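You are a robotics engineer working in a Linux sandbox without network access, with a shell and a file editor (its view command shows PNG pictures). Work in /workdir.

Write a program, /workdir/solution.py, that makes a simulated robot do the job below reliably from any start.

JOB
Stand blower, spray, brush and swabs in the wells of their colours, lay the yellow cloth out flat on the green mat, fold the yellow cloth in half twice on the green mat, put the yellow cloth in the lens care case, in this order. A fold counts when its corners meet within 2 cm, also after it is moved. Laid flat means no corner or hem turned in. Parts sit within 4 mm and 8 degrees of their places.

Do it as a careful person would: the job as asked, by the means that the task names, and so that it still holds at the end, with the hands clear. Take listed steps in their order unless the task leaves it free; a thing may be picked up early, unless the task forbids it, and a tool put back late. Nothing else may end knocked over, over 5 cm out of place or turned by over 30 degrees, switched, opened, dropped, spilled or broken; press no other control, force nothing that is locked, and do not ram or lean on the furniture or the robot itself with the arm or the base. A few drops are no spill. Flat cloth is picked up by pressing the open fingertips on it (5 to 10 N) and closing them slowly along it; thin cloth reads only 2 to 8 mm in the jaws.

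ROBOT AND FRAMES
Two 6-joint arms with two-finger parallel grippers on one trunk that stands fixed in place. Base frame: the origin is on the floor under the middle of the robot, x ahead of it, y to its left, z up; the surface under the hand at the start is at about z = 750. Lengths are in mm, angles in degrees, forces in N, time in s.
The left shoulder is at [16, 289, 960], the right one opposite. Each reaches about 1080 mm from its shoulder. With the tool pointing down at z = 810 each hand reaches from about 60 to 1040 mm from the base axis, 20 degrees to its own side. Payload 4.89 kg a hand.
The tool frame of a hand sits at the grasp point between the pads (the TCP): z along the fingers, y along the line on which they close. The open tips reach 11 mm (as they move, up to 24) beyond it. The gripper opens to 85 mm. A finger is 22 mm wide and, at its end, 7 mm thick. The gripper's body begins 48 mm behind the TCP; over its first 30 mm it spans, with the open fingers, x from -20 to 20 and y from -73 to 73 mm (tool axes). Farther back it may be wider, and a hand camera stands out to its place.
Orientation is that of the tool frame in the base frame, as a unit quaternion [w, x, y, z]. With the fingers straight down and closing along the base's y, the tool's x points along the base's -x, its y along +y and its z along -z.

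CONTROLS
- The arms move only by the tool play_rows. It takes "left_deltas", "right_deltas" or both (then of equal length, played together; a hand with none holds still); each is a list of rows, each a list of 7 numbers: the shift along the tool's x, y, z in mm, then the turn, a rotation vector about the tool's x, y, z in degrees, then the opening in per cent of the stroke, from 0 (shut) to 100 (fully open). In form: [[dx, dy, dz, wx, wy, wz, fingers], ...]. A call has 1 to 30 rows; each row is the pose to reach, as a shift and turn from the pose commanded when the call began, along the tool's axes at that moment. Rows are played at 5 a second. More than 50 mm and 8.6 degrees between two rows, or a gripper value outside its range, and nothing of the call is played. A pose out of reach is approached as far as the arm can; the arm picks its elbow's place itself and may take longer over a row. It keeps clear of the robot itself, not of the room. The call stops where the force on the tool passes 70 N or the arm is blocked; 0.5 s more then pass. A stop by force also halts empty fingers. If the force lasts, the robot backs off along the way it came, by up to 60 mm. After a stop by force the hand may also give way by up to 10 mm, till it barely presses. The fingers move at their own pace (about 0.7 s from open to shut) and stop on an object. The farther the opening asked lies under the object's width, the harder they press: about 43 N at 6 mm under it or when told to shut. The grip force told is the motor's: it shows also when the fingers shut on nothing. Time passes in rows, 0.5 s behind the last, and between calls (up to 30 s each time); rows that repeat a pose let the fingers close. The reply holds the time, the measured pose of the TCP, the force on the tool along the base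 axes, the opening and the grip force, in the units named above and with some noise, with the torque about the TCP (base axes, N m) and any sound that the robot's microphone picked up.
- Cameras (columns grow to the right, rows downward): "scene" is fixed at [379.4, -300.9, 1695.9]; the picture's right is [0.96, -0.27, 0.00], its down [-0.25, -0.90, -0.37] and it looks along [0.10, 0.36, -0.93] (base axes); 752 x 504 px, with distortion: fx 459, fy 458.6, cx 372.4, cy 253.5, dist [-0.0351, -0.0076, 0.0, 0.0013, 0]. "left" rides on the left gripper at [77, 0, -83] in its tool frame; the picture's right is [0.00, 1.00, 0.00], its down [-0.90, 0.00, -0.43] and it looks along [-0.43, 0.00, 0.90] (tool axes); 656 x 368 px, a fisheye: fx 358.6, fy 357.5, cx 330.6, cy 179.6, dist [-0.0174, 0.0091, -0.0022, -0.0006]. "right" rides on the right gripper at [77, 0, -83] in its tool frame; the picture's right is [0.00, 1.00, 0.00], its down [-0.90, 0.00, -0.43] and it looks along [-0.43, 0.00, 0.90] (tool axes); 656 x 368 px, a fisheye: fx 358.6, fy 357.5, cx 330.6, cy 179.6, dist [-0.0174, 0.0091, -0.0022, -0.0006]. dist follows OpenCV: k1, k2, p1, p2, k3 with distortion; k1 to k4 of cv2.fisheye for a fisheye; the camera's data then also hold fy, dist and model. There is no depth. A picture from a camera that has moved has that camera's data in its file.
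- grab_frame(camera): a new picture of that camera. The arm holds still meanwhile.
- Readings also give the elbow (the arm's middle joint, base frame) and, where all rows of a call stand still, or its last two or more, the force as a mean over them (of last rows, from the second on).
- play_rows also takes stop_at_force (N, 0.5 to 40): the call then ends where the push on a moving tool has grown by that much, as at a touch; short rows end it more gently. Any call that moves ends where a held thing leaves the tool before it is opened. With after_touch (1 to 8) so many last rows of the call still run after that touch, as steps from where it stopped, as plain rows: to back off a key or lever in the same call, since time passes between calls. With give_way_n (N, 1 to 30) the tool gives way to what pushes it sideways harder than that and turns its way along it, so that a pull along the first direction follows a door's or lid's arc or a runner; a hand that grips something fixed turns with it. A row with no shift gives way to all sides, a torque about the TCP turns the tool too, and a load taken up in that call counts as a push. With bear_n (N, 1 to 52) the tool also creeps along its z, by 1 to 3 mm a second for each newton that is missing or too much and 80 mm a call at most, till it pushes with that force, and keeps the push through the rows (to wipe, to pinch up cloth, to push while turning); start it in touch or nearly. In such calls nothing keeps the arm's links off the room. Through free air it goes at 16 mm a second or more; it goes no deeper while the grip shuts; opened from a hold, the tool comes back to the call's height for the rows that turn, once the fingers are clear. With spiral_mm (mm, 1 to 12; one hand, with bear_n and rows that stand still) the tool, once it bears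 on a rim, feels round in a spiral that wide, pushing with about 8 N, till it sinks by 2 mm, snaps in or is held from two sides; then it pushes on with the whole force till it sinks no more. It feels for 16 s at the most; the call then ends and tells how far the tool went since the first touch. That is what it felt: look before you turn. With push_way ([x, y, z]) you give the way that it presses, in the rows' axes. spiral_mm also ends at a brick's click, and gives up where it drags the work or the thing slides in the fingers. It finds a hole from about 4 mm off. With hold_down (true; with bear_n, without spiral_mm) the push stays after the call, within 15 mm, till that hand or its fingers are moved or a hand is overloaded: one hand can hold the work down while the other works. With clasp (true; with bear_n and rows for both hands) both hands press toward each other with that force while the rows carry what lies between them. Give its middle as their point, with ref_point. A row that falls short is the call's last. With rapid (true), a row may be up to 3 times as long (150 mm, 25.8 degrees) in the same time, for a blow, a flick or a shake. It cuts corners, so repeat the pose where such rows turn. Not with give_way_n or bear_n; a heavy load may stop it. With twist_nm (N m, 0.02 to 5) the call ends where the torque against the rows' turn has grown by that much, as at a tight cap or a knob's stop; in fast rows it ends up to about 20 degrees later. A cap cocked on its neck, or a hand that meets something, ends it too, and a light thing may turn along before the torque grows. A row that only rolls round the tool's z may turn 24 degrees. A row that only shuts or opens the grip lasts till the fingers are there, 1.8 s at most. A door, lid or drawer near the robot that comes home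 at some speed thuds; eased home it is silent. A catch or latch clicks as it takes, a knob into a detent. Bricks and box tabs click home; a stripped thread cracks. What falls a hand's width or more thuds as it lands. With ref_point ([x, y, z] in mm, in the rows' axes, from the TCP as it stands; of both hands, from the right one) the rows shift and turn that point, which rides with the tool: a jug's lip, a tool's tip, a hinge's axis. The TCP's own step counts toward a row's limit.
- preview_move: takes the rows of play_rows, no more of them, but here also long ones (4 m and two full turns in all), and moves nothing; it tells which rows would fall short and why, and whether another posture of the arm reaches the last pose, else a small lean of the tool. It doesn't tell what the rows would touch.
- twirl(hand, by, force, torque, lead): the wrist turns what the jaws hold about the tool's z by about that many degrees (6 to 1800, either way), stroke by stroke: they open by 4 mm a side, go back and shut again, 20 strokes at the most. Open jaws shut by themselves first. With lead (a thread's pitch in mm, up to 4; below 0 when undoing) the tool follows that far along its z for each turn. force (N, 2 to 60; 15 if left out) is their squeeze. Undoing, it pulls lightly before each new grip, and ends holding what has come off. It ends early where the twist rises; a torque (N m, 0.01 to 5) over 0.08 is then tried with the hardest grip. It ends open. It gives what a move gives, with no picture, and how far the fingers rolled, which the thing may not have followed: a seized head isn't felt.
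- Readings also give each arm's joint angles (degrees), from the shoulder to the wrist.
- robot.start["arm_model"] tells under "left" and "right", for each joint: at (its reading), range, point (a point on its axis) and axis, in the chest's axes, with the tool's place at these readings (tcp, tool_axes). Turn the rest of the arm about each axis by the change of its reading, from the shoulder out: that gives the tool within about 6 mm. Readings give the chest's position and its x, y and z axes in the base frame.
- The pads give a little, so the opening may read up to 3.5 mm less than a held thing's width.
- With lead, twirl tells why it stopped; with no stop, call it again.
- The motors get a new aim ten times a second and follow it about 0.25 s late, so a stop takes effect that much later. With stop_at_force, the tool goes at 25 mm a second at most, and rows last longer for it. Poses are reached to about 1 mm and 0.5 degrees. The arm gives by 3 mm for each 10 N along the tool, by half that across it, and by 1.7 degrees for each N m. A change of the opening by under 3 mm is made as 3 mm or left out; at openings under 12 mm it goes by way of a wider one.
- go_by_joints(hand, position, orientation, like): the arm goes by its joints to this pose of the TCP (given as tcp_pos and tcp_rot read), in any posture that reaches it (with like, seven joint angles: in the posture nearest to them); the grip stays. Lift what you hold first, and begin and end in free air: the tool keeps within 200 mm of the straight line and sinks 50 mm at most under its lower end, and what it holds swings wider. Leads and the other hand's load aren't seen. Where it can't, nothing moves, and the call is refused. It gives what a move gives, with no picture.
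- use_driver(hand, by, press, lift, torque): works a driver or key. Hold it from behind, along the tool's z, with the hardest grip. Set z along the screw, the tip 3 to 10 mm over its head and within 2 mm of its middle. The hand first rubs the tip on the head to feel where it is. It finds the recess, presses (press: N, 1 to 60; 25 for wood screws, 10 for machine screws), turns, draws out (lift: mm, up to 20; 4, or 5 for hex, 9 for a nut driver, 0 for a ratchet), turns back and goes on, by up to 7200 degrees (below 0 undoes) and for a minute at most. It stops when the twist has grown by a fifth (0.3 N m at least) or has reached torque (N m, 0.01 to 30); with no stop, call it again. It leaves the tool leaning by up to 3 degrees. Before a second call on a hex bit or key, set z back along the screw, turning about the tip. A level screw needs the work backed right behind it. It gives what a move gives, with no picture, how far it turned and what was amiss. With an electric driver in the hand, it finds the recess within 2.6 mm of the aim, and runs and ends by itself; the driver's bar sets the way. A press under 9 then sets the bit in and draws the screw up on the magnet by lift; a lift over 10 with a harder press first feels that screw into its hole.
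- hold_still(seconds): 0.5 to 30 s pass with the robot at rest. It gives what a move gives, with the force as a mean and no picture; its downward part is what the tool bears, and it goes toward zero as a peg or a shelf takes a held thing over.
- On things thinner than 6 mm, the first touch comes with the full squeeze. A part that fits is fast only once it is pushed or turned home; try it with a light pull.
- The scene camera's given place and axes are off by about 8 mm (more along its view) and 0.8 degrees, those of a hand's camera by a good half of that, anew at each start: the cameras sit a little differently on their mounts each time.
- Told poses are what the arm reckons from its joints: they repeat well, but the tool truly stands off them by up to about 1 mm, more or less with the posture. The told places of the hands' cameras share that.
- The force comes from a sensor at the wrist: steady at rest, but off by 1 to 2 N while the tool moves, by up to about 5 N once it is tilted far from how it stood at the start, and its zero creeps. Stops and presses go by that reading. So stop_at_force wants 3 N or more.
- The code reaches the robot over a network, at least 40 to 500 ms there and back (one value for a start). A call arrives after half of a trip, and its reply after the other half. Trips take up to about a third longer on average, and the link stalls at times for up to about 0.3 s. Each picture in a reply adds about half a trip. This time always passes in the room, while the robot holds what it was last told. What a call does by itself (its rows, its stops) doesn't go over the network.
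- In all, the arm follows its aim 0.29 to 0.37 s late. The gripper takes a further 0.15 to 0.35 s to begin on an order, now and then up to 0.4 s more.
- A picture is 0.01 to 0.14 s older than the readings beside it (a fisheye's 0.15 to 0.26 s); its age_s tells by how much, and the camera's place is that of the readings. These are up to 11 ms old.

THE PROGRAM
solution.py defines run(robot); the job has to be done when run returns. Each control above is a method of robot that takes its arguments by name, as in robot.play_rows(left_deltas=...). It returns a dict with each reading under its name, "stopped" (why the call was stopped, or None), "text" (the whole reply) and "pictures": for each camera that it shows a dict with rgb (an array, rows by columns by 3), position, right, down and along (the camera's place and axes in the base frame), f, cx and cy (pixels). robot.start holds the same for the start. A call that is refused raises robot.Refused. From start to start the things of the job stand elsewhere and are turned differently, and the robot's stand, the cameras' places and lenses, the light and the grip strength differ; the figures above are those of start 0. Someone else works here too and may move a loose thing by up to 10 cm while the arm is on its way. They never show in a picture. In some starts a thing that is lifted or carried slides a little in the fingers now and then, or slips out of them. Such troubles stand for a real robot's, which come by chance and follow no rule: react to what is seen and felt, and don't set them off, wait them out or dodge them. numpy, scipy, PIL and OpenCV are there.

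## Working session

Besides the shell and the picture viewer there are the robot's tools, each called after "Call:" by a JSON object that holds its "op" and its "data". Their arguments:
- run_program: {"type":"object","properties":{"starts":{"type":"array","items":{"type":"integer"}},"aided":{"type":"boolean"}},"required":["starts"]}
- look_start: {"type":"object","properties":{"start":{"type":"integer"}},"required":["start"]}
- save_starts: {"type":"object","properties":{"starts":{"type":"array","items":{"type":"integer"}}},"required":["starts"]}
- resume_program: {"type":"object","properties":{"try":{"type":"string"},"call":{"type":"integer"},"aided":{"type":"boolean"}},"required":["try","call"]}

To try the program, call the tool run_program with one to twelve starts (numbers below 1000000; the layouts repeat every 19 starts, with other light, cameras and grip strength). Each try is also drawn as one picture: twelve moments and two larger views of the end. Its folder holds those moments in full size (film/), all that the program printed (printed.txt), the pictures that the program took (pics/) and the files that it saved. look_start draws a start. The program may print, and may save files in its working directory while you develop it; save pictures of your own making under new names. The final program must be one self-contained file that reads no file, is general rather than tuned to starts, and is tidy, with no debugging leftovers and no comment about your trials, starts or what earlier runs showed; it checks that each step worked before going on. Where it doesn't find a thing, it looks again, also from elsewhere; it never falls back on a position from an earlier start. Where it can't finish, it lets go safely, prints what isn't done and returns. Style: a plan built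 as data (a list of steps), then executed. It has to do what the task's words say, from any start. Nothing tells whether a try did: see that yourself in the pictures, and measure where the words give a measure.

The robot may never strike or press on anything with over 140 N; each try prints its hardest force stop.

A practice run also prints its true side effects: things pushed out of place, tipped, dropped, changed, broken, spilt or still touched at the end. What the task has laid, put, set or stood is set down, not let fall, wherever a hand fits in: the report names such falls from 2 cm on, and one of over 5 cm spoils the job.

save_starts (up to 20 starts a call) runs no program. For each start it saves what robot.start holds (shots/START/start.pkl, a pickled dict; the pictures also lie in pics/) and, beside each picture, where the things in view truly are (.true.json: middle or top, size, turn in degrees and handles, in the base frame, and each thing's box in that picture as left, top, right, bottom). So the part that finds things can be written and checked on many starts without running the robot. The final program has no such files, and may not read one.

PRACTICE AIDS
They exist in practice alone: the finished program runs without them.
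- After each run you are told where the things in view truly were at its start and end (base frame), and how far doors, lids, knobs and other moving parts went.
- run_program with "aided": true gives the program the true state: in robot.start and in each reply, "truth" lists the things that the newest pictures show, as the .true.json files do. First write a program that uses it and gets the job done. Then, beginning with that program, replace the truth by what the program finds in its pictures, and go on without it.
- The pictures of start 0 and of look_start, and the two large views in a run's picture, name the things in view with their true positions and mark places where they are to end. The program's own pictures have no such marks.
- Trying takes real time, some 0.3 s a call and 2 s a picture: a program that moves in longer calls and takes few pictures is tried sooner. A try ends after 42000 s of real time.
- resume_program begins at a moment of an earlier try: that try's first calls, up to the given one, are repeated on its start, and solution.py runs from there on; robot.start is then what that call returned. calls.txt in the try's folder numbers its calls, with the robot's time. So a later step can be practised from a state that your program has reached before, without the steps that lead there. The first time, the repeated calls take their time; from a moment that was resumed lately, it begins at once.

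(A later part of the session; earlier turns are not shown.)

```bash
cd /workdir; cat dev/src/40_items.py | sed -n 260,630p; cat /tmp/mk30.py; ls runs | tail -30
```

```text
        tug_cloth_off(bench, hand, item)
    place, height = bench.loose[item.name], CLEAR_Z
    for _ in range(5):
        yaw = grasp_yaw(bench, hand, item, place, liked_yaw) if height == CLEAR_Z else rig.aim[hand].yaw
        pose = Pose(at(place, height), yaw, gap)
        if not rig.reaches(hand, pose):
            return False
        rig.go(hand, *(rig.over(hand, pose, CLEAR_Z) if height == CLEAR_Z else [pose]), hold=2)
        view = rig.view(hand)
        seen = find_item([view], item, place, 130, exclude=lambda xy: in_case(bench, xy))
        if seen is None or norm(seen - place) < 15 and not stands_at(view, item, at(seen, TABLE_Z), bench.case, 8):
            break
        shift, place = norm(seen - place), seen
        bench.loose[item.name] = place
        if height < CLEAR_Z and shift < 4:
            rig.go(hand, pose._replace(pos=at(place, height)))
            if seize(bench, hand, item, rig.changed(hand, pos=at(place, TABLE_Z + item.grip_height))):
                return True
            break
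        height = CLEAR_Z if shift > 15 else TABLE_Z + item_height(item) + tip_reach(gap) + 8
    del bench.loose[item.name]
    return False


def well_poses(bench, hand, item):
    """Where the hand holds an item to look at its well, and where the item then stands in it."""
    well = on_case(bench.case, item.well)
    for yaw in (*bench.rig.yaws(hand, well, bench.case.angle + 180, 360), *bench.rig.yaws(hand, well, bench.case.angle, 360)):
        across = unit(bench.case.angle + 90)
        looking = Pose(at(well - 45 * across, CASE_TOP_Z + 18 + item.grip_height), yaw, item.width - 7)
        seated = looking._replace(pos=at(well, CASE_FLOOR_Z + item.grip_height))
        if all(bench.rig.reaches(hand, p._replace(pos=at(p.pos, CLEAR_Z + 20))) for p in (looking, seated)):
            return looking, seated
    return None


def lower_into(rig, hand, mouth):
    """Lowers an item from 9 mm over its well, feeling round the rim if it catches; True once it is in."""
    def depth():
        return mouth.pos[2] - 9 - rig.pos(hand)[2]

    rig.go(hand, mouth._replace(pos=at(mouth.pos, rig.aim[hand].pos[2])), mouth, step=15, hold=1)
    rig.go(hand, mouth._replace(pos=mouth.pos - [0, 0, 38]), step=3, stop_at_force=5)
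    caught = depth()
    note('depth', caught)
    if caught > 11:
        return True
    rig.go(hand, rig.aim[hand], hold=2, bear_n=9, spiral_mm=5)
    note('spiral', depth(), rig.pos(hand) - mouth.pos)
    return depth() > min(caught + 9, 11)


def put_in_well(bench, hand, item, allowance):
    """Stands the held item in its well; False if it had to be put down elsewhere."""
    rig = bench.rig
    empty = [i for i in ITEMS if i not in bench.stood]
    for _ in range(3):
        poses = well_poses(bench, hand, item)
        if poses is None:
            break
        looking, seated = poses
        rig.go(hand, *carry_path(bench, item, rig.aim[hand], looking), step=35, hold=2)
        view = rig.view(hand)
        slide = slid_by(view, item, rig.pos(hand) - item.grip_height * UP, bench.case, allowance)
        if slide is None:
            break
        case = find_well(view, bench.case, item, empty)
        if case is None:
            rig.go(hand, rig.changed(hand, 170), hold=2)
            locate_case(bench, hand, rig.view(hand))
            continue
        bench.case = case
        height = WELL_TOP_Z + 9 + item.grip_height + max(slide - 2, 0)
        if lower_into(rig, hand, seated._replace(pos=at(on_case(case, item.well), height))):
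            let_go(bench, hand, item)
            return True
        rig.go(hand, rig.changed(hand, 30), step=15)
        break
    set_down(bench, hand, item)
    return False


def stands_in_well(bench, hand, item):
    """Looks at a well from its side, and from another side if that shows something amiss."""
    rig = bench.rig
    for side in (-1, 1):
        well = on_case(bench.case, item.well)
        pose = camera_over(well + unit(bench.case.angle + 90) * side * 120, 1010,
                           rig.yaws(hand, well, bench.case.angle)[0], 50)
        view = bench.look(hand, bench.within_reach(hand, pose))
        case = locate_case(bench, hand, view)
        if stands_at(view, item, at(on_case(case, item.well), CASE_FLOOR_Z), case, 6.5):
            return True
    return False


def stand_item(bench, item):
    rig = bench.rig
    for attempt in range(ITEM_TRIES):
        try:
            if item.name not in bench.loose and not set_upright(bench, item):
                continue
            above = Pose(at(bench.loose[item.name], CLEAR_Z), 0.0, OPEN)
            takers = [hand for hand in HANDS[::-1] if rig.reaches(hand, above, 20)]
            if not takers:
                raise Trouble(f'the {item.name} is out of reach')
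            hand = next((h for h in takers if well_poses(bench, h, item)), takers[0])
            bench.park(other(hand))
            poses = well_poses(bench, hand, item)
            if (pick_item(bench, hand, item, poses[0].yaw if poses else rig.aim[hand].yaw)
                    and put_in_well(bench, hand, item, 0.06 * min(attempt, 4)) and stands_in_well(bench, hand, item)):
                bench.stood.append(item)
                return
        except (Slipped, Blocked) as mishap:
            note('MISHAP', mishap)
            bench.loose.pop(item.name, None)
            clear_hands(bench)
    raise Trouble(f'the {item.name} does not stand in its well')


def check_items(bench):
    """Stands again what no longer stands properly in its well."""
    bench.park('right')
    row = on_case(bench.case, (0, -60))
    view = bench.look('left', bench.within_reach('left', camera_over(row, 1080, bench.rig.yaws('left', row, bench.case.angle)[0], 80)))
    case = locate_case(bench, 'left', view)
    for item in list(bench.stood):
        if not stands_at(view, item, at(on_case(case, item.well), CASE_FLOOR_Z), case, 6.5):
            bench.park('right')
            if not stands_in_well(bench, 'left', item):
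                bench.stood.remove(item)
                stand_item(bench, item)


def clear_hands(bench):
    """After a mishap: opens the hands where they are and draws them back, up and apart."""
    rig, bench.busy = bench.rig, None
    for hand in HANDS:
        rig.sync(hand)
        for move in (lambda: rig.changed(hand, gap=min(rig.width(hand) + 30, OPEN)), lambda: backed(rig.aim[hand], 40),
                     lambda: rig.changed(hand, pos=rig.aim[hand].pos + [0, OUTWARD[hand] * 25, 60])):
            with contextlib.suppress(Slipped, Blocked):
                rig.go(hand, move(), step=20, hold=1)


# ---------------------------------------------------------------- fallen items

def sight_item(bench, item, near=None):
    """How an item lies or stands, from two close views of each patch of its colour in turn."""
    if near is None:
        views = bench.overview()
        bench.case = find_case(views, bench.case.middle, 130) or bench.case
        places = paint_places(views, item, bench.case, bench.mat.middle)
        upright = find_item(views[::2], item, bench.on_mat(0, -280), 300, exclude=lambda xy: in_case(bench, xy))
        places = places if upright is None else [upright, *[xy for xy in places if norm(xy - upright) > 45]]
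    for place in [near] if near is not None else places[:5]:
        hand = nearest_hand(bench, place)
        if bench.rig.reaches(hand, Pose(at(place, CLEAR_Z), 0.0, OPEN)):
            bench.park(other(hand))
            sight = fit_item([bench.look_at(hand, place + [0, side], 1000) for side in (-75, 75)], item, place, bench.case)
            if sight:
                return sight
    return None if near is None else sight_item(bench, item)


def ground_under(bench, sight):
    """The level above which fingers stay round an item: the mat, the case's floor or, if it lies on them, the case's walls."""
    body = sight.foot + 32 * sight.axis
    if not in_case(bench, body[:2]):
        return MAT_Z
    return CASE_TOP_Z - 1 if body[2] > CASE_TOP_Z + 3 else CASE_FLOOR_Z + 2


def grip_on(bench, item, sight, yaw, lean):
    """The pose that has the fingertips round an item's body, leaning toward its foot and clear of the ground."""
    pose = Pose(None, yaw, item.width + 20, -unit(heading(sight.axis)) * lean)
    way = rotation(pose).apply([0, 0, 1])
    tips = sight.foot + sight.axis * (item.grip_height - 23) + way * 13 * norm(np.cross(way, sight.axis))
    lowest = ground_under(bench, sight) + 2 + 11 * unit(lean)[1]
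    return pose._replace(pos=tips - way * (max(lowest - tips[2], 0) / -way[2] + 23))


def erecting(bench, hand, item, sight):
    """The grip on a lying item, the pose in which it then stands on the same spot, and the room for both; or None."""
    xy, way, tilt = (sight.foot + 30 * sight.axis)[:2], heading(sight.axis), tilt_of(sight.axis)
    for yaw in bench.rig.yaws(hand, xy, way, 360):
        grip = grip_on(bench, item, sight, yaw, min(tilt - 35, 55))
        stand = grip._replace(lean=grip.lean + unit(way) * tilt)
        foot = (rotation(stand) * rotation(grip).inv()).apply(sight.foot - grip.pos)
        stand = stand._replace(pos=at(xy, MAT_Z + 12) - foot, gap=item.width - 7)
        if all(bench.rig.reaches(hand, pose._replace(pos=at(pose.pos, z)), 25) for pose in (grip, stand) for z in (780, CLEAR_Z)):
            swept = xy + np.outer(np.linspace(-150, 120, 10), unit(way))
            beyond = box_distance(swept, bench.on_mat(-100, 0), MAT_SIZE + [200, 60], bench.mat.angle).max()
            return grip, stand, min(*(room_at(bench, item, p) - 75 for p in swept), -beyond)
    return None


def finger_rooms(bench, grip):
    """How far the ways of the left and the right finger of an upright hand are from the case's walls and wells."""
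    rims = [np.linspace(a, b, 100) for a, b in CASE_WALLS] + [item.well + item.well_radius * CIRCLE for item in ITEMS]
    reach = grip.gap / 2 + 10
    return [box_distance(on_case(bench.case, np.concatenate(rims)), grip.pos[:2] + unit(grip.yaw + side) * reach / 2,
                         (22, reach), grip.yaw).min() for side in (90, -90)]


def roll_aside(bench, hand, item, sight, way):
    """Rolls a lying item along a heading, in two strokes of the fingertips; tells the place."""
    rig, body = bench.rig, sight.foot + 35 * sight.axis
    top = standing(Pose(None, rig.yaws(hand, body, way)[0], 14.0), body[:2] + unit(way) * 2, body[2] + item.width / 2)
    for length in (18, 34):
        rig.go(hand, *rig.over(hand, backed(top, 12), rig.aim[hand].pos[2]))
        rig.go(hand, backed(top, -8), step=3, stop_at_force=3)
        rig.go(hand, rig.changed(hand, pos=rig.aim[hand].pos + at(unit(way) * length, 0)), step=4, hold=1, bear_n=3)
        rig.go(hand, rig.changed(hand, 40), step=20)
    return body[:2] + unit(way) * 25


def fetch(bench, item, sight):
    """Lays a lying item where there is room to stand it up, or rolls it to where it can be taken; tells the place."""
    rig, way = bench.rig, heading(sight.axis)
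    options = []
    for hand, xy, goal in itertools.product(HANDS, mat_places(bench)[::3], range(-135, 136, 45)):
        plan = erecting(bench, hand, item, Sight(at(xy - 30 * unit(goal), MAT_Z + item.width / 2), at(unit(goal), 0)))
        for yaw in rig.yaws(hand, sight.foot, way) if plan else []:
            grip = grip_on(bench, item, sight, yaw, 0)
            laid = Pose(at(xy, grip.pos[2] + 8), yaw + wrap(goal - way), item.width - 7)
            if all(rig.reaches(hand, pose._replace(pos=at(pose.pos, CLEAR_Z))) for pose in (grip, laid)):
                options.append((min(plan[2], 25) + min(hand_clearance(bench, grip.pos[:2], yaw, item), 10)
                                - 0.03 * abs(laid.yaw - yaw) - 0.02 * norm(laid.pos - grip.pos), hand, grip, laid))
    if not options:
        raise Trouble(f'the {item.name} lies out of reach')
    _, hand, grip, laid = max(options, key=lambda option: option[0])
    bench.park(other(hand))
    rig.go(hand, *rig.over(hand, backed(grip, 45), CLEAR_Z))
    left, right = finger_rooms(bench, grip)
    note('rooms', left, right)
    if min(left, right) < 1 and tip_of(grip)[2] < CASE_TOP_Z - 1 or not seize(bench, hand, item, grip):
        return roll_aside(bench, hand, item, sight, grip.yaw + (90 if left > right else -90))
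    way_there = np.linspace(grip.pos[:2], laid.pos[:2], 12)
    crowded = any(norm(way_there - place).min() < radius + 85 for place, radius, _ in obstacles(bench, item))
    rig.go(hand, *rig.over(hand, laid, CLEAR_Z if crowded else grip.pos[2] + 42), step=25)
    rig.go(hand, rig.changed(hand, -45), step=3, stop_at_force=4)
    let_go(bench, hand, item)
    return laid.pos[:2]


def set_upright(bench, item):
    """Finds an item that is lost, has fallen or sits askew, and stands it on the mat; False if that fails."""
    rig, near = bench.rig, None
    for fetched in range(4):
        sight = sight_item(bench, item, near)
        if sight is None:
            return False
        xy, tilt = sight.foot[:2], tilt_of(sight.axis)
        note('SIGHT', sight, tilt)
        if tilt < 12 and not in_case(bench, xy):
            bench.loose[item.name] = xy
            return True
        if tilt < 50:
            hand = nearest_hand(bench, xy)
            bench.park(other(hand))
            grip = grip_on(bench, item, sight, grasp_yaw(bench, hand, item, xy, rig.yaws(hand, xy, bench.case.angle)[0]), tilt)
            rig.go(hand, *rig.over(hand, backed(grip, 65), CLEAR_Z))
            if not seize(bench, hand, item, grip):
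                return False
            rig.go(hand, backed(rig.aim[hand], 30), backed(rig.aim[hand], 40)._replace(lean=(0.0, 0.0)), step=10)
            set_down(bench, hand, item)
            return True
        plans = [(hand, *plan) for hand in HANDS if (plan := erecting(bench, hand, item, sight))]
        hand, grip, stand, room = max(plans, key=lambda plan: plan[3], default=(None, None, None, -np.inf))
        if room > -25 * min(fetched, 2) and not in_case(bench, xy):
            bench.park(other(hand))
            rig.go(hand, *rig.over(hand, backed(grip, 45), CLEAR_Z))
            if not seize(bench, hand, item, grip):
                return False
            rig.go(hand, rig.changed(hand, 22), stand._replace(pos=stand.pos + 8 * UP), stand, step=15)
            put_down(bench, hand, item)
            bench.loose[item.name] = (sight.foot + 30 * sight.axis)[:2]
            return True
        near = fetch(bench, item, sight)
    return False


# ---------------------------------------------------------------- making room on the mat

WORK_SIZE = MAT_SIZE + [40, -10]


def free_table(views, case, near):
    """A map of how far each place is from anything that lies on the table, the case apart."""
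    plans = [Plan(view, near, 420, TABLE_Z, 3.0) for view in views]
    bare = np.any([(is_colour(p.rgb, 'wood') | is_colour(p.rgb, 'green')) & p.seen for p in plans], axis=0)
    bare |= box_distance(plans[0].xy, case.middle, CASE_SIZE, case.angle) < 18
    return plans[0], ndimage.distance_transform_edt(~ndimage.binary_opening(~bare, np.ones((4, 4)))) * 3.0


def slide_case(bench, goal):
    """Takes the case by a wall of its tray and slides it to a place."""
    rig, hand = bench.rig, 'left'
    bench.park(other(hand))
    for attempt in range(5):
        case = locate_case(bench, hand)
        miss, turn = norm(goal.middle - case.middle), wrap(goal.angle - case.angle)
        if miss < 12 + 4 * attempt and abs(turn) < 6 + 3 * attempt:
            return
        grips = []
        for local, along in (((0, -136), 0), ((-98.5, -45), 90), ((98.5, -45), 90)):
            xy = on_case(case, local)
            for yaw in rig.yaws(hand, xy, case.angle + along):
                pose = Pose(at(xy, CASE_TOP_Z + 6), yaw, 24.0)
                end = Pose(at(on_case(goal, local), CASE_TOP_Z + 10), yaw + turn, 0.0)
                if all(rig.reaches(hand, p._replace(pos=at(p.pos, CLEAR_Z))) for p in (pose, end)):
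                    crowding = max(24 - norm(bench.cloth.outline - xy).min(), 0) if bench.cloth else 0
                    grips.append((min(hand_clearance(bench, xy, yaw), 50) - 0.3 * xy[1] - 0.05 * abs(yaw) - 10 * crowding, pose, end))
        if not grips or attempt == 4:
            break
        _, pose, end = max(grips, key=lambda grip: grip[0])
        with contextlib.suppress(Slipped, Blocked):
            rig.go(hand, *rig.over(hand, backed(pose, 26), CLEAR_Z))
            if not rig.go(hand, pose, step=5, stop_at_force=6):
                rig.go(hand, pose._replace(gap=0.0), hold=1)
                if rig.width(hand) > 0.4:
                    rig.go(hand, rig.changed(hand, 4), hold=2)
                    rig.go(hand, between(rig.aim[hand], end, 0.03), between(rig.aim[hand], end, 0.97), end, step=8)
                    rig.go(hand, rig.changed(hand, -4), step=2)
        rig.go(hand, rig.changed(hand, gap=24.0))
        rig.go(hand, rig.changed(hand, 40))
    raise Trouble('the case could not be slid')


def make_room(bench):
    """Slides the case off the part of the mat that the cloth needs."""
    bench.park('right')
    view = bench.look_at('left', bench.case.middle + [30, 60], 1150)
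    case = locate_case(bench, 'left', view)
    rim = np.concatenate([on_case(case, np.linspace(a, b, 25)) for a, b in CASE_WALLS[:4]])

    wells = on_case(case, [item.well for item in ITEMS])

    def overlap(shift):
        """How far the case is in the way of the cloth, or its items in the way of a hand's camera."""
        return max(0, *(-box_distance(points + shift, bench.mat.middle, WORK_SIZE + [0, 2 * more], bench.mat.angle).min()
                        for points, more in ((rim, 0), (wells, 78))))

    if overlap(np.zeros(2)) < 15:
        return
    views = [view, bench.look_at('left', case.middle + [60, 140], 1120, -70), bench.rig.view('scene')]
    plan, room = free_table(views, case, case.middle + [0, 60])
    front = turned(rim - bench.mat.middle, -bench.mat.angle)[:, 0].min() + MAT_SIZE[0] / 2
    over_table = rim[turned(rim - bench.mat.middle, -bench.mat.angle)[:, 0] > 50 - MAT_SIZE[0] / 2]

    def cost(shift):
        tight = max(15 - min(plan.read(room, over_table + shift * [1, share]).min() for share in (0.5, 1)), 0)
        return norm(shift) + 6 * overlap(shift) + 30 * tight + 30 * max(min(front, 0) - front - shift[0], 0)

    shift = min(grid((60, 10), (110, 5)) + [-20, 110], key=cost)
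    note('shift', shift, cost(shift))
    bench.case_home = bench.case_home or case
    slide_case(bench, Spot(case.middle + shift, case.angle))


def case_back(bench):
    if bench.case_home is not None:
        slide_case(bench, bench.case_home)
        bench.case_home = None
import sys; sys.argv=['x','176']; sys.path.insert(0,'/workdir/dev')
from mock import *
import shutil
exec(open('/workdir/dev/e30.py').read(), lib.__dict__)
A,R2,S=lib.A,lib.R2,lib.S
path='/workdir/runs/007_start64/state_room.pkl'
def bench(shapes):
    m=Mock(shapes,pickle.load(open(path,'rb'))['readings']); b=load_state(Spy(m),path); b.rig.mounts={}; return b,m
lib.locate_case=lambda bench,hand,view=None: bench.case
lib.find_case=lambda *a: None
lib.TWO_LAYERS=1.5
def stage(f,shapes,pushes=(),tag=''):
    b,m=bench(shapes); pushes=list(pushes); di=lib.smooth
    def d(*a): di(*a); m.shapes=pushes.pop(0)
    lib.smooth=d
    if f is not lay_flat: see_cloth(b,shapes[0].mean(0))
    f(b); lib.smooth=di; save_state(b,'x'); print('done',f.__name__,round(DEV['t']),end='; '); shutil.copy('log.txt',f'log_{f.__name__}{tag}.txt'); return b
stage(lay_flat,[rec('007_start64/v117'),rec('007_start49/v161'),box_corners([564,2],[232,246],2)],[[box_corners([545,2],[246,246],1)]])
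stage(fold_once,[box_corners([545,2],[246,246],1),box_corners([545,6],[128,246],35)])
for k,v in enumerate((A(),A(pin=40),R2(20,7))):
    V['fold2']=[v]
    stage(fold_again,[box_corners([545,6],[128,246],35),box_corners([520,-4],[126,126],1)],tag=k)
b,m=bench([0]); tray=on_case(b.case,TRAY_MIDDLE)
for k,v in enumerate(([S(29)],[S(45,0,True),S(27,25)])):
    V['scoop']=v
    b=stage(pack,[box_corners([520,-4],[126,126],1)]*len(v)+[box_corners(tray,[126,126],b.case.angle)],tag=k)
041_start179
041_start181
041_start183
041_start184
041_start186
041_start188
042_start209
042_start211
042_start213
042_start214
042_start216
042_start217
042_start221
042_start222
042_start223
042_start224
042_start226
042_start227
043_start171
043_start172
043_start175
043_start176
043_start179
043_start181
043_start183
043_start184
043_start188
043_start195
043_start200
043_start202
```

```bash
cd /workdir; cat truth.py; cat dev/mock.py; grep -h -E "^\[.*(shift|ways)" runs/04[123]_start*/log.txt | cut -c1-200 | head -60
```

```text
import json,pickle,sys,numpy as np
def load(s):
    T={}
    for c in ['scene','left','right']:
        for t in json.load(open(f'/workdir/shots/{s}/pics/000_{c}.true.json'))['things']:
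            T.setdefault(t['name']+('_top' if 'top' in t else ''),t)
    return T
def rect(c,size,yaw):
    a=np.radians(yaw);R=np.array([[np.cos(a),-np.sin(a)],[np.sin(a),np.cos(a)]])
    return np.array([R@np.array([sx*size[0]/2,sy*size[1]/2])+c[:2] for sx,sy in[(1,1),(-1,1),(-1,-1),(1,-1)]])
import sys, os; sys.path.insert(0,'/workdir'); sys.path.insert(0,'/workdir/dev')
os.makedirs('/tmp/mock_start%s'%(sys.argv[1] if len(sys.argv)>1 else 0),exist_ok=True); os.chdir('/tmp/mock_start%s'%(sys.argv[1] if len(sys.argv)>1 else 0))
import lib; from lib import *
st=pickle.load(open('/workdir/shots/7/start.pkl','rb'))
CAM=np.array([[0,1,0],[-.9026,0,-.4305],[-.4305,0,.9026]]).T
class Mock:
    class Refused(Exception): pass
    def __init__(s,shapes,readings):
        s.start={**st,**readings}; s.r={k:v for k,v in s.start.items() if k!='pictures'}; s.shapes=shapes; s.t=0; s.held=False
    def pose(s,h):
        w,x,y,z=s.r[h+'_tcp_rot']; return np.array(s.r[h+'_tcp_pos'],float),Rot.from_quat([x,y,z,w])
    def play_rows(s,**k):
        stopped=None
        for h in HANDS:
            rows=k.get(h+'_deltas')
            if not rows: continue
            assert 1<=len(rows)<=30
            p,R=s.pose(h); last=(np.zeros(3),Rot.identity())
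            if 'stop_at_force' in k: rows=rows[:max(len(rows)//5,1)]; stopped='touch'
            for r in rows:
                q=Rot.from_rotvec(r[3:6],degrees=True)
                assert norm(r[:3]-last[0])<=50 and np.degrees((last[1].inv()*q).magnitude())<=8.6,(r,last)
                last=(np.array(r[:3]),q)
            p=p+R.apply(last[0]); R=R*last[1]; g=rows[-1][6]*.85
            if 'bear_n' in k: p[2]=777
            if p[2]<772: print('LOW',h,p)
            if g==0: s.held=True
            if g>0 and s.held and s.r[h+'_width']<3: s.held=False; s.shapes=s.shapes[1:] or s.shapes
            x,y,z,w=R.as_quat(); s.r.update({h+'_tcp_pos':p.tolist(),h+'_tcp_rot':[w,x,y,z],h+'_width':max(g,2.)})
        s.t+=len(k.get("left_deltas") or k["right_deltas"])*.2+.7
        return {**s.r,'stopped':stopped,'text':'','time_s':s.t}
    def grab_frame(s,camera):
        pic=dict(st['pictures'][camera])
        if camera!='scene':
            p,R=s.pose(camera); pic['position']=p+R.apply([77,0,-83]); A=R.as_matrix()@CAM
            pic['right'],pic['down'],pic['along']=A.T
        v=View(pic); H,W=v.rgb.shape[:2]; px=np.stack(np.meshgrid(np.arange(W),np.arange(H)),-1).reshape(-1,2)
        xy=v.on_level(px,754); im=np.zeros((H*W,3),np.uint8)+[110,50,35]
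        im[box_distance(xy,[544,10],MAT_SIZE)<0]=[70,140,95]
        poly=s.shapes[0]
        if s.held and len(s.shapes)==3: poly=box_corners([545,55],[124,150],2)
        im=im.reshape(H,W,3).astype(np.uint8)
        if len(poly)==4: poly=np.concatenate([np.linspace(a,b,30) for a,b in zip(poly,np.roll(poly,-1,0))])
        uv=v.project(np.column_stack([poly,np.full(len(poly),754)])); uv=uv[uv[:,0]>-999]
        if len(uv): cv2.fillPoly(im,[np.int32(uv*16)],(230,185,50),shift=4)
        pic['rgb']=im
        return {'pictures':{camera:pic},'time_s':s.t}
def rec(n):
    d=pickle.load(open(f'/workdir/runs/{n}_right.pkl','rb')); t=[x for x in d['truth'] if x['name']=='yellow cloth'][0]; m=[x for x in d['truth'] if x['name']=='green mat'][0]
    return find_cloth([View(d['pic'],d['mount'])],t['centre'][:2]).outline[::2]-m['top'][:2]+[544,10]
if __name__=='__main__':
    shapes=[rec('007_start64/v106'),rec('007_start64/v117'),rec('007_start49/v161'),rec('007_start73/v178'),rec('007_start64/v137')+[0,20],box_corners([545,5],[124,246],2),box_corners([545,66],[128,130],2),box_corners([550,290],[128,130],-19)]
    path='/workdir/runs/007_start64/state_room.pkl'
    b=load_state(Spy(Mock(shapes,pickle.load(open(path,'rb'))['readings'])),path); b.rig.mounts={}
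    lib.locate_case=lambda bench,hand,view=None: bench.case
    for f in (lay_flat,fold_once,fold_again,pack): f(b); print('done',f.__name__,DEV['t'])
    hang_out(b,b.cloth,0); b.cloth=see_cloth(b,b.cloth.middle); give_up_hold(b); print(search_cloth(b))
[17 47.0|199] shift [  0. 110.] 111.82
[17 43.8|193] shift [  0. 130.] 130.0
[192 400.0|2725] ways [[19.0, 69.0, -90.0], [11.0, 159.0, -90.0], [4.0, 159.0, 90.0], [9.0, -111.0, -90.0], [6.0, -111.0, 90.0]]
[255 504.3|3493] ways [[19.0, 69.0, -90.0], [11.0, 159.0, -90.0], [4.0, 159.0, 90.0], [9.0, -111.0, -90.0], [6.0, -111.0, 90.0]]
[258 507.2|3528] ways [[19.0, 69.0, -90.0], [11.0, 159.0, -90.0], [4.0, 159.0, 90.0], [9.0, -111.0, -90.0], [6.0, -111.0, 90.0]]
[17 49.4|196] shift [ 0. 45.] 45.0
[195 483.5|3225] ways [[20.0, 0.0, -90.0], [14.0, 0.0, 90.0], [17.0, 90.0, -90.0], [8.0, 180.0, -90.0], [2.0, 180.0, 90.0]]
[222 540.7|3680] ways [[20.0, 0.0, -90.0], [14.0, 0.0, 90.0], [17.0, 90.0, -90.0], [8.0, 180.0, -90.0], [2.0, 180.0, 90.0]]
[225 544.8|3717] ways [[20.0, 0.0, -90.0], [14.0, 0.0, 90.0], [17.0, 90.0, -90.0], [8.0, 180.0, -90.0], [2.0, 180.0, 90.0]]
[17 45.3|187] shift [ 0. 40.] 40.0
[17 44.0|168] shift [  0. 150.] 150.54
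[17 49.3|193] shift [  0. 135.] 135.0
[172 364.7|2465] ways [[7.0, 193.0, -90.0], [2.0, 193.0, 90.0], [9.0, -77.0, 90.0], [21.0, 13.0, -90.0], [14.0, 13.0, 90.0]]
[184 386.0|2645] ways [[7.0, 193.0, -90.0], [2.0, 193.0, 90.0], [9.0, -77.0, 90.0], [21.0, 13.0, -90.0], [14.0, 13.0, 90.0]]
[187 390.5|2692] ways [[7.0, 193.0, -90.0], [2.0, 193.0, 90.0], [9.0, -77.0, 90.0], [21.0, 13.0, -90.0], [14.0, 13.0, 90.0]]
[17 46.8|200] shift [  0. 140.] 140.0
[177 405.7|2729] ways [[21.0, 18.0, -90.0], [15.0, 18.0, 90.0], [16.0, 108.0, -90.0], [7.0, 198.0, -90.0], [1.0, 198.0, 90.0]]
[240 525.9|3624] ways [[21.0, 18.0, -90.0], [15.0, 18.0, 90.0], [16.0, 108.0, -90.0], [7.0, 198.0, -90.0], [1.0, 198.0, 90.0]]
[243 529.5|3673] ways [[21.0, 18.0, -90.0], [15.0, 18.0, 90.0], [16.0, 108.0, -90.0], [7.0, 198.0, -90.0], [1.0, 198.0, 90.0]]
[17 44.0|161] shift [ 0. 80.] 80.0
[122 250.3|1175] shift [-10. 110.] 111.11
[344 710.1|5099] ways [[19.0, -1.0, -90.0], [14.0, -1.0, 90.0], [6.0, 89.0, -90.0], [9.0, 179.0, -90.0], [2.0, 179.0, 90.0]]
[357 732.9|5329] ways [[19.0, -1.0, -90.0], [14.0, -1.0, 90.0], [6.0, 89.0, -90.0], [9.0, 179.0, -90.0], [2.0, 179.0, 90.0]]
[104 237.6|1128] shift [ 0. 50.] 50.0
[191 442.9|3781] ways [[17.0, 93.0, -90.0], [-3.0, 183.0, -90.0], [-9.0, 183.0, 90.0], [8.0, -87.0, 90.0]]
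[228 506.2|4386] ways [[17.0, 93.0, -90.0], [-3.0, 183.0, -90.0], [-9.0, 183.0, 90.0], [8.0, -87.0, 90.0]]
[231 510.0|4451] ways [[17.0, 93.0, -90.0], [-3.0, 183.0, -90.0], [-9.0, 183.0, 90.0], [8.0, -87.0, 90.0]]
[104 261.9|1274] shift [ 0. 50.] 51.82
[213 543.2|3911] ways [[21.0, 18.0, -90.0], [15.0, 18.0, 90.0], [4.0, 108.0, -90.0], [7.0, 198.0, -90.0], [1.0, 198.0, 90.0]]
[250 616.9|4574] ways [[21.0, 18.0, -90.0], [15.0, 18.0, 90.0], [4.0, 108.0, -90.0], [7.0, 198.0, -90.0], [1.0, 198.0, 90.0]]
[253 621.0|4658] ways [[21.0, 19.0, -90.0], [15.0, 19.0, 90.0], [4.0, 109.0, -90.0], [7.0, 199.0, -90.0], [1.0, 199.0, 90.0]]
[157 332.9|1527] shift [  0. 150.] 150.0
[79 189.2|890] shift [  0. 135.] 135.0
[212 515.5|4042] ways [[17.0, 98.0, -90.0], [-4.0, 188.0, -90.0], [-9.0, 188.0, 90.0], [9.0, -82.0, 90.0]]
[121 323.1|1807] shift [  0. 135.] 135.0
[80 206.8|1064] shift [  0. 135.] 137.94
[220 529.5|4189] ways [[20.0, 51.0, -90.0], [12.0, 51.0, 90.0], [1.0, 141.0, -90.0], [-6.0, 141.0, 90.0], [8.0, -129.0, -90.0], [4.0, -129.0, 90.0]]
[289 631.3|5122] ways [[20.0, 51.0, -90.0], [12.0, 51.0, 90.0], [1.0, 141.0, -90.0], [-6.0, 141.0, 90.0], [8.0, -129.0, -90.0], [4.0, -129.0, 90.0]]
[292 634.5|5168] ways [[20.0, 50.0, -90.0], [12.0, 50.0, 90.0], [1.0, 140.0, -90.0], [-6.0, 140.0, 90.0], [8.0, -130.0, -90.0], [4.0, -130.0, 90.0]]
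[212 492.7|4002] ways [[22.0, 20.0, -90.0], [15.0, 20.0, 90.0], [4.0, 110.0, -90.0], [6.0, -160.0, -90.0], [1.0, -160.0, 90.0]]
[224 516.0|4232] ways [[22.0, 20.0, -90.0], [15.0, 20.0, 90.0], [4.0, 110.0, -90.0], [6.0, -160.0, -90.0], [1.0, -160.0, 90.0]]
[227 520.0|4290] ways [[22.0, 20.0, -90.0], [15.0, 20.0, 90.0], [4.0, 110.0, -90.0], [6.0, -160.0, -90.0], [1.0, -160.0, 90.0]]
[78 175.1|829] shift [ 0. 80.] 80.0
[17 48.5|235] shift [  0. 110.] 111.96
[17 43.7|185] shift [  0. 130.] 130.0
[114 281.1|2557] ways [[17.0, 93.0, -90.0], [8.0, 183.0, -90.0], [2.0, 183.0, 90.0], [8.0, -87.0, 90.0]]
[127 303.4|2747] ways [[17.0, 93.0, -90.0], [8.0, 183.0, -90.0], [2.0, 183.0, 90.0], [8.0, -87.0, 90.0]]
[130 307.4|2798] ways [[17.0, 93.0, -90.0], [8.0, 183.0, -90.0], [2.0, 183.0, 90.0], [8.0, -87.0, 90.0]]
[17 46.5|223] shift [ 0. 40.] 40.0
[17 51.9|237] shift [  0. 135.] 135.0
[125 310.6|2660] ways [[17.0, 98.0, -90.0], [8.0, 188.0, -90.0], [2.0, 188.0, 90.0], [9.0, -82.0, 90.0]]
[138 334.0|2827] ways [[17.0, 98.0, -90.0], [8.0, 188.0, -90.0], [2.0, 188.0, 90.0], [9.0, -82.0, 90.0]]
[141 338.8|2885] ways [[17.0, 98.0, -90.0], [8.0, 188.0, -90.0], [2.0, 188.0, 90.0], [9.0, -82.0, 90.0]]
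[138 311.6|2714] ways [[7.0, 193.0, -90.0], [2.0, 193.0, 90.0], [9.0, -77.0, 90.0], [21.0, 13.0, -90.0], [14.0, 13.0, 90.0]]
[190 392.1|3248] ways [[7.0, 193.0, -90.0], [2.0, 193.0, 90.0], [9.0, -77.0, 90.0], [21.0, 13.0, -90.0], [14.0, 13.0, 90.0]]
[193 396.4|3311] ways [[7.0, 193.0, -90.0], [2.0, 193.0, 90.0], [9.0, -77.0, 90.0], [21.0, 13.0, -90.0], [14.0, 13.0, 90.0]]
[17 48.3|240] shift [  0. 140.] 140.0
[17 45.6|231] shift [ 0. 80.] 80.0
[17 49.4|233] shift [ 0. 40.] 42.96
[148 358.8|2852] ways [[21.0, 18.0, -90.0], [15.0, 18.0, 90.0], [16.0, 108.0, -90.0], [7.0, 198.0, -90.0], [1.0, 198.0, 90.0]]
```

```bash
cd /workdir; for d in runs/043_start*; do echo == $d; grep -E "GAPS (fold2|hang|laid|tray)|SCOOP|TRUE (fold2|scooped)|CREASE|STATE packet" $d/log.txt | cut -c1-210; done
```

```text
== runs/043_start171
[98 235.7|1687] GAPS hanging [248, 252, 13, 7, 243, 246] [2.4, 2.9]
== runs/043_start172
[107 239.0|1746] GAPS hanging [246, 245, 6, 5, 243, 242] [2.9, 2.4]
[180 391.8|2991] GAPS hanging [244, 247, 2, 4, 243, 246] [2.4, 2.9]
== runs/043_start175
[73 199.2|1615] GAPS hanging [6, 244, 243, 246, 245, 7] [2.8, 2.8]
[102 255.4|2314] GAPS hanging [9, 28, 22, 23, 21, 13] [2.8, 3.6]
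[111 273.6|2532] TRUE fold2 [[408, 36, 761], [409, 39, 762], [418, 37, 753], [404, 40, 753]] open 0.27 top 772.0 sides [3.0, 13.0, 14.0, 10.0]
[111 273.6|2532] GAPS fold2 [3, 13, 10, 13, 10, 14] [133.4 126.6] 0.96
[111 273.6|2532] STATE packet0
[116 285.9|2570] CREASE [534.28  94.02] [527.78  94.18]
[124 299.3|2698] SCOOP 3.6 3.6 [482.8   95.31 754.66] {'depth': 45, 'rock': 0, 'again': False}
[125 299.3|2702] TRUE scooped [[393, 40, 764], [407, 39, 761], [405, 38, 753], [388, 43, 753]] open 0.21 top 798.0 sides [14.0, 8.0, 18.0, 12.0]
[127 303.4|2747] GAPS hang [16, 31, 23, 32, 28, 10] 3.6
[134 317.8|2916] GAPS laid [14, 16, 13, 13, 16, 7] [ 0.2 -0.2  0.1] 3.6 92.73 -90
[141 327.7|2975] GAPS tray [14, 15, 12, 13, 17, 7] [126.79 135.  ] 0.95
== runs/043_start176
[95 233.1|1806] GAPS hanging [6, 245, 239, 247, 241, 6] [2.3, 2.6]
== runs/043_start179
[84 225.2|1695] GAPS hanging [246, 250, 8, 5, 242, 246] [2.6, 2.9]
[113 284.2|2413] GAPS hanging [23, 22, 16, 29, 21, 12] [1.9, 3.5]
[122 303.1|2644] TRUE fold2 [[409, -15, 757], [417, -8, 753], [406, -17, 753], [407, -15, 755]] open 0.26 top 772.0 sides [11.0, 14.0, 3.0, 3.0]
[122 303.1|2644] GAPS fold2 [11, 5, 3, 14, 12, 3] [132.2  126.98] 0.96
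[122 303.1|2644] STATE packet0
[127 315.7|2669] CREASE [533.72  43.49] [526.22  43.49]
[135 329.6|2774] SCOOP 4.5 3.5 [488.22  43.49 754.85] {'depth': 38, 'rock': 0, 'again': False}
[136 329.6|2779] TRUE scooped [[410, -18, 755], [415, -8, 753], [396, -14, 753], [396, -13, 755]] open 0.23 top 791.0 sides [11.0, 20.0, 2.0, 15.0]
[138 334.0|2827] GAPS hang [61, 66, 58, 12, 17, 17] 3.5
[145 349.8|3004] GAPS laid [53, 55, 54, 13, 12, 2] [-0.4  0.1  0.3] 3.5 97.87 -90
[152 361.4|3083] GAPS tray [52, 54, 53, 13, 12, 2] [141.06 134.35] 0.88
== runs/043_start181
[95 230.9|1900] GAPS hanging [244, 247, 17, 11, 231, 233] [2.5, 2.9]
[126 288.3|2564] GAPS hanging [16, 17, 11, 15, 12, 6] [2.5, 3.2]
[135 305.1|2702] TRUE fold2 [[556, -63, 762], [565, -61, 753], [559, -59, 753], [556, -64, 753]] open 0.27 top 770.0 sides [13.0, 6.0, 6.0, 9.0]
[135 305.1|2702] GAPS fold2 [13, 10, 9, 6, 9, 6] [132.99 129.93] 0.96
[135 305.1|2702] STATE packet0
[140 316.1|2724] CREASE [683.64  -3.83] [677.64  -3.73]
[148 328.4|2812] SCOOP 4.3 2.9 [639.65  -3.12 755.35] {'depth': 38, 'rock': 0, 'again': False}
[149 328.4|2814] TRUE scooped [[549, -61, 766], [555, -62, 753], [546, -60, 753], [550, -64, 753]] open 0.23 top 788.0 sides [14.0, 9.0, 6.0, 13.0]
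[158 345.4|2880] CREASE [668.18  -3.26] [661.18  -3.15]
[166 356.8|2980] SCOOP 4.7 2.9 [632.18  -2.72 755.23] {'depth': 29, 'rock': 0, 'again': False}
[167 356.8|2982] TRUE scooped [[544, -63, 765], [547, -62, 753], [540, -61, 753], [541, -64, 753]] open 0.24 top 788.0 sides [12.0, 7.0, 3.0, 12.0]
[176 374.2|3058] CREASE [659.75  -3.39] [654.25  -3.39]
[187 388.4|3196] SCOOP 3.2 3.2 [627.25  -3.39 755.29] {'depth': 27, 'rock': 25, 'again': False}
[188 388.4|3199] TRUE scooped [[539, -66, 766], [542, -65, 753], [532, -64, 753], [535, -67, 753]] open 0.24 top 784.0 sides [13.0, 10.0, 4.0, 14.0]
[190 392.1|3248] GAPS hang [27, 28, 27, 3, 6, 6] 3.2
[197 405.7|3433] GAPS laid [29, 25, 29, 6, 1, 5] [-0.1  0.1  0.2] 3.2 13.1 -90
[202 413.5|3490] GAPS tray [28, 24, 27, 6, 1, 5] [134.6  136.48] 0.95
== runs/043_start183
== runs/043_start184
[87 215.7|1535] GAPS hanging [247, 248, 14, 11, 243, 244] [2.9, 2.9]
== runs/043_start188
[84 206.9|1594] GAPS hanging [245, 248, 8, 4, 242, 245] [2.4, 2.7]
[185 437.0|3806] GAPS hanging [21, 252, 243, 240, 231, 12] [2.7, 2.7]
== runs/043_start195
[107 278.6|2148] GAPS hanging [243, 248, 2, 6, 242, 247] [2.4, 2.8]
[136 333.6|2693] GAPS hanging [64, 67, 42, 12, 32, 29] [1.6, 3.2]
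[145 351.5|2838] TRUE fold2 [[568, 2, 761], [569, -12, 755], [560, -22, 756], [553, -2, 763]] open 0.27 top 780.0 sides [15.0, 13.0, 22.0, 16.0]
[145 351.5|2838] GAPS fold2 [15, 26, 16, 13, 20, 22] [136.15 126.12] 0.95
[145 351.5|2838] STATE packet0
[150 363.4|2861] CREASE [680.82  49.64] [679.79  49.57]
[158 375.9|2962] SCOOP 6.4 2.4 [657.85  47.9  755.47] {'depth': 22, 'rock': 0, 'again': True}
[159 375.9|2966] TRUE scooped [[568, 2, 761], [568, -13, 754], [558, -21, 755], [552, -2, 764]] open 0.25 top 785.0 sides [17.0, 13.0, 22.0, 17.0]
[168 394.5|3049] CREASE [678.13  50.48] [670.19  49.82]
[176 407.0|3183] SCOOP 3.2 2.8 [632.32  46.66 755.35] {'depth': 38, 'rock': 0, 'again': True}
[177 407.0|3191] TRUE scooped [[561, 0, 765], [553, -14, 754], [539, -19, 753], [534, 2, 769]] open 0.24 top 794.0 sides [20.0, 15.0, 27.0, 27.0]
[186 425.1|3312] CREASE [664.66  47.82] [653.16  47.38]
[194 437.5|3446] SCOOP 3.2 2.8 [624.18  46.27 755.13] {'depth': 29, 'rock': 0, 'again': False}
[195 437.5|3452] TRUE scooped [[551, -3, 765], [543, -13, 754], [527, -17, 753], [524, 3, 768]] open 0.24 top 794.0 sides [17.0, 17.0, 25.0, 28.0]
[204 455.4|3544] CREASE [657.28  45.54] [645.3  45.5]
[215 471.5|3727] SCOOP 3.2 3.2 [618.3   45.42 755.39] {'depth': 27, 'rock': 25, 'again': False}
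[216 471.5|3733] TRUE scooped [[539, -3, 764], [533, -13, 754], [517, -16, 753], [512, 3, 767]] open 0.24 top 791.0 sides [15.0, 16.0, 24.0, 28.0]
[218 475.6|3788] GAPS hang [36, 39, 39, 10, 27, 30] 3.2
== runs/043_start200
[82 206.6|1784] GAPS hanging [4, 247, 240, 247, 240, 7] [2.4, 2.8]
[113 259.8|2466] GAPS hanging [30, 35, 25, 57, 52, 15] [2.4, 3.1]
[122 276.7|2652] TRUE fold2 [[553, -64, 762], [558, -58, 762], [568, -59, 753], [556, -59, 753]] open 0.27 top 775.0 sides [8.0, 13.0, 12.0, 11.0]
[122 276.7|2652] GAPS fold2 [8, 18, 11, 13, 9, 12] [134.   131.99] 0.94
[122 276.7|2652] STATE packet0
[127 287.5|2682] CREASE [685.16  -2.48] [679.16  -2.48]
[135 298.4|2761] SCOOP 5.6 2.8 [641.16  -2.48 754.45] {'depth': 38, 'rock': 0, 'again': True}
[136 298.4|2763] TRUE scooped [[544, -58, 759], [558, -53, 759], [567, -59, 755], [548, -55, 753]] open 0.22 top 788.0 sides [15.0, 12.0, 20.0, 8.0]
[145 315.1|2827] CREASE [673.13  -7.02] [665.53  -6.38]
[156 329.2|2963] SCOOP 5.9 3.1 [638.62  -4.11 754.09] {'depth': 27, 'rock': 25, 'again': True}
[157 329.2|2965] TRUE scooped [[543, -58, 759], [559, -55, 759], [567, -59, 755], [548, -55, 753]] open 0.21 top 783.0 sides [16.0, 10.0, 20.0, 8.0]
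[166 346.1|3043] CREASE [670.25  -4.96] [661.79  -4.38]
[174 356.8|3139] SCOOP 9.4 3.5 [632.86  -2.39 754.63] {'depth': 29, 'rock': 0, 'again': False}
[175 356.8|3142] TRUE scooped [[540, -58, 759], [556, -55, 758], [567, -59, 754], [546, -55, 753]] open 0.21 top 795.0 sides [16.0, 12.0, 21.0, 9.0]
[177 360.4|3189] GAPS hang [36, 26, 20, 35, 38, 9] 3.5
[184 373.8|3414] GAPS laid [29, 20, 16, 15, 26, 12] [-0.1  0.1 -0.6] 3.5 13.08 -90
[189 382.5|3483] GAPS tray [28, 21, 17, 14, 26, 12] [141.29 129.94] 0.94
== runs/043_start202
[88 246.0|1933] GAPS hanging [241, 240, 3, 4, 244, 243] [2.9, 2.3]
[117 313.0|2685] GAPS hanging [12, 18, 15, 9, 22, 23] [3.6, 3.9]
[126 333.3|2827] TRUE fold2 [[456, 36, 763], [461, 44, 753], [460, 37, 754], [453, 32, 758]] open 0.27 top 768.0 sides [14.0, 7.0, 9.0, 7.0]
[126 333.3|2827] GAPS fold2 [14, 10, 7, 7, 15, 9] [132.43 130.27] 0.97
[126 333.3|2827] STATE packet0
[131 347.2|2852] CREASE [580.65  97.58] [574.65  97.5 ]
[139 362.1|2966] SCOOP 9.1 3.9 [545.65  97.14 755.63] {'depth': 29, 'rock': 0, 'again': True}
[140 362.1|2972] TRUE scooped [[457, 39, 763], [458, 42, 753], [453, 39, 754], [449, 37, 760]] open 0.22 top 789.0 sides [10.0, 6.0, 7.0, 9.0]
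[149 383.9|3086] CREASE [576.94  95.98] [571.94  96.1 ]
[157 397.7|3213] SCOOP 3.6 3.6 [549.94  96.62 755.47] {'depth': 22, 'rock': 0, 'again': True}
[158 397.7|3223] TRUE scooped [[464, 37, 763], [458, 42, 753], [453, 39, 754], [449, 38, 762]] open 0.23 top 786.0 sides [13.0, 6.0, 9.0, 15.0]
[167 417.8|3341] CREASE [574.29  95.36] [569.17  95.52]
[175 432.8|3485] SCOOP 9.9 8.8 [531.19  96.7  755.35] {'depth': 38, 'rock': 0, 'again': False}
[176 432.8|3491] TRUE scooped [[449, 35, 762], [445, 39, 753], [436, 38, 753], [432, 37, 761]] open 0.23 top 792.0 sides [11.0, 9.0, 9.0, 17.0]
[178 437.4|3533] GAPS hang [39, 171, 151, 135, 121, 77] 8.8
[185 455.6|3724] GAPS laid [22, 125, 120, 104, 101, 60] [-0.8 -0.2  0.5] 2.9 29.14 -90
[192 468.6|3810] GAPS tray [24, 125, 119, 102, 98, 58] [210.4  115.18] 0.71
```

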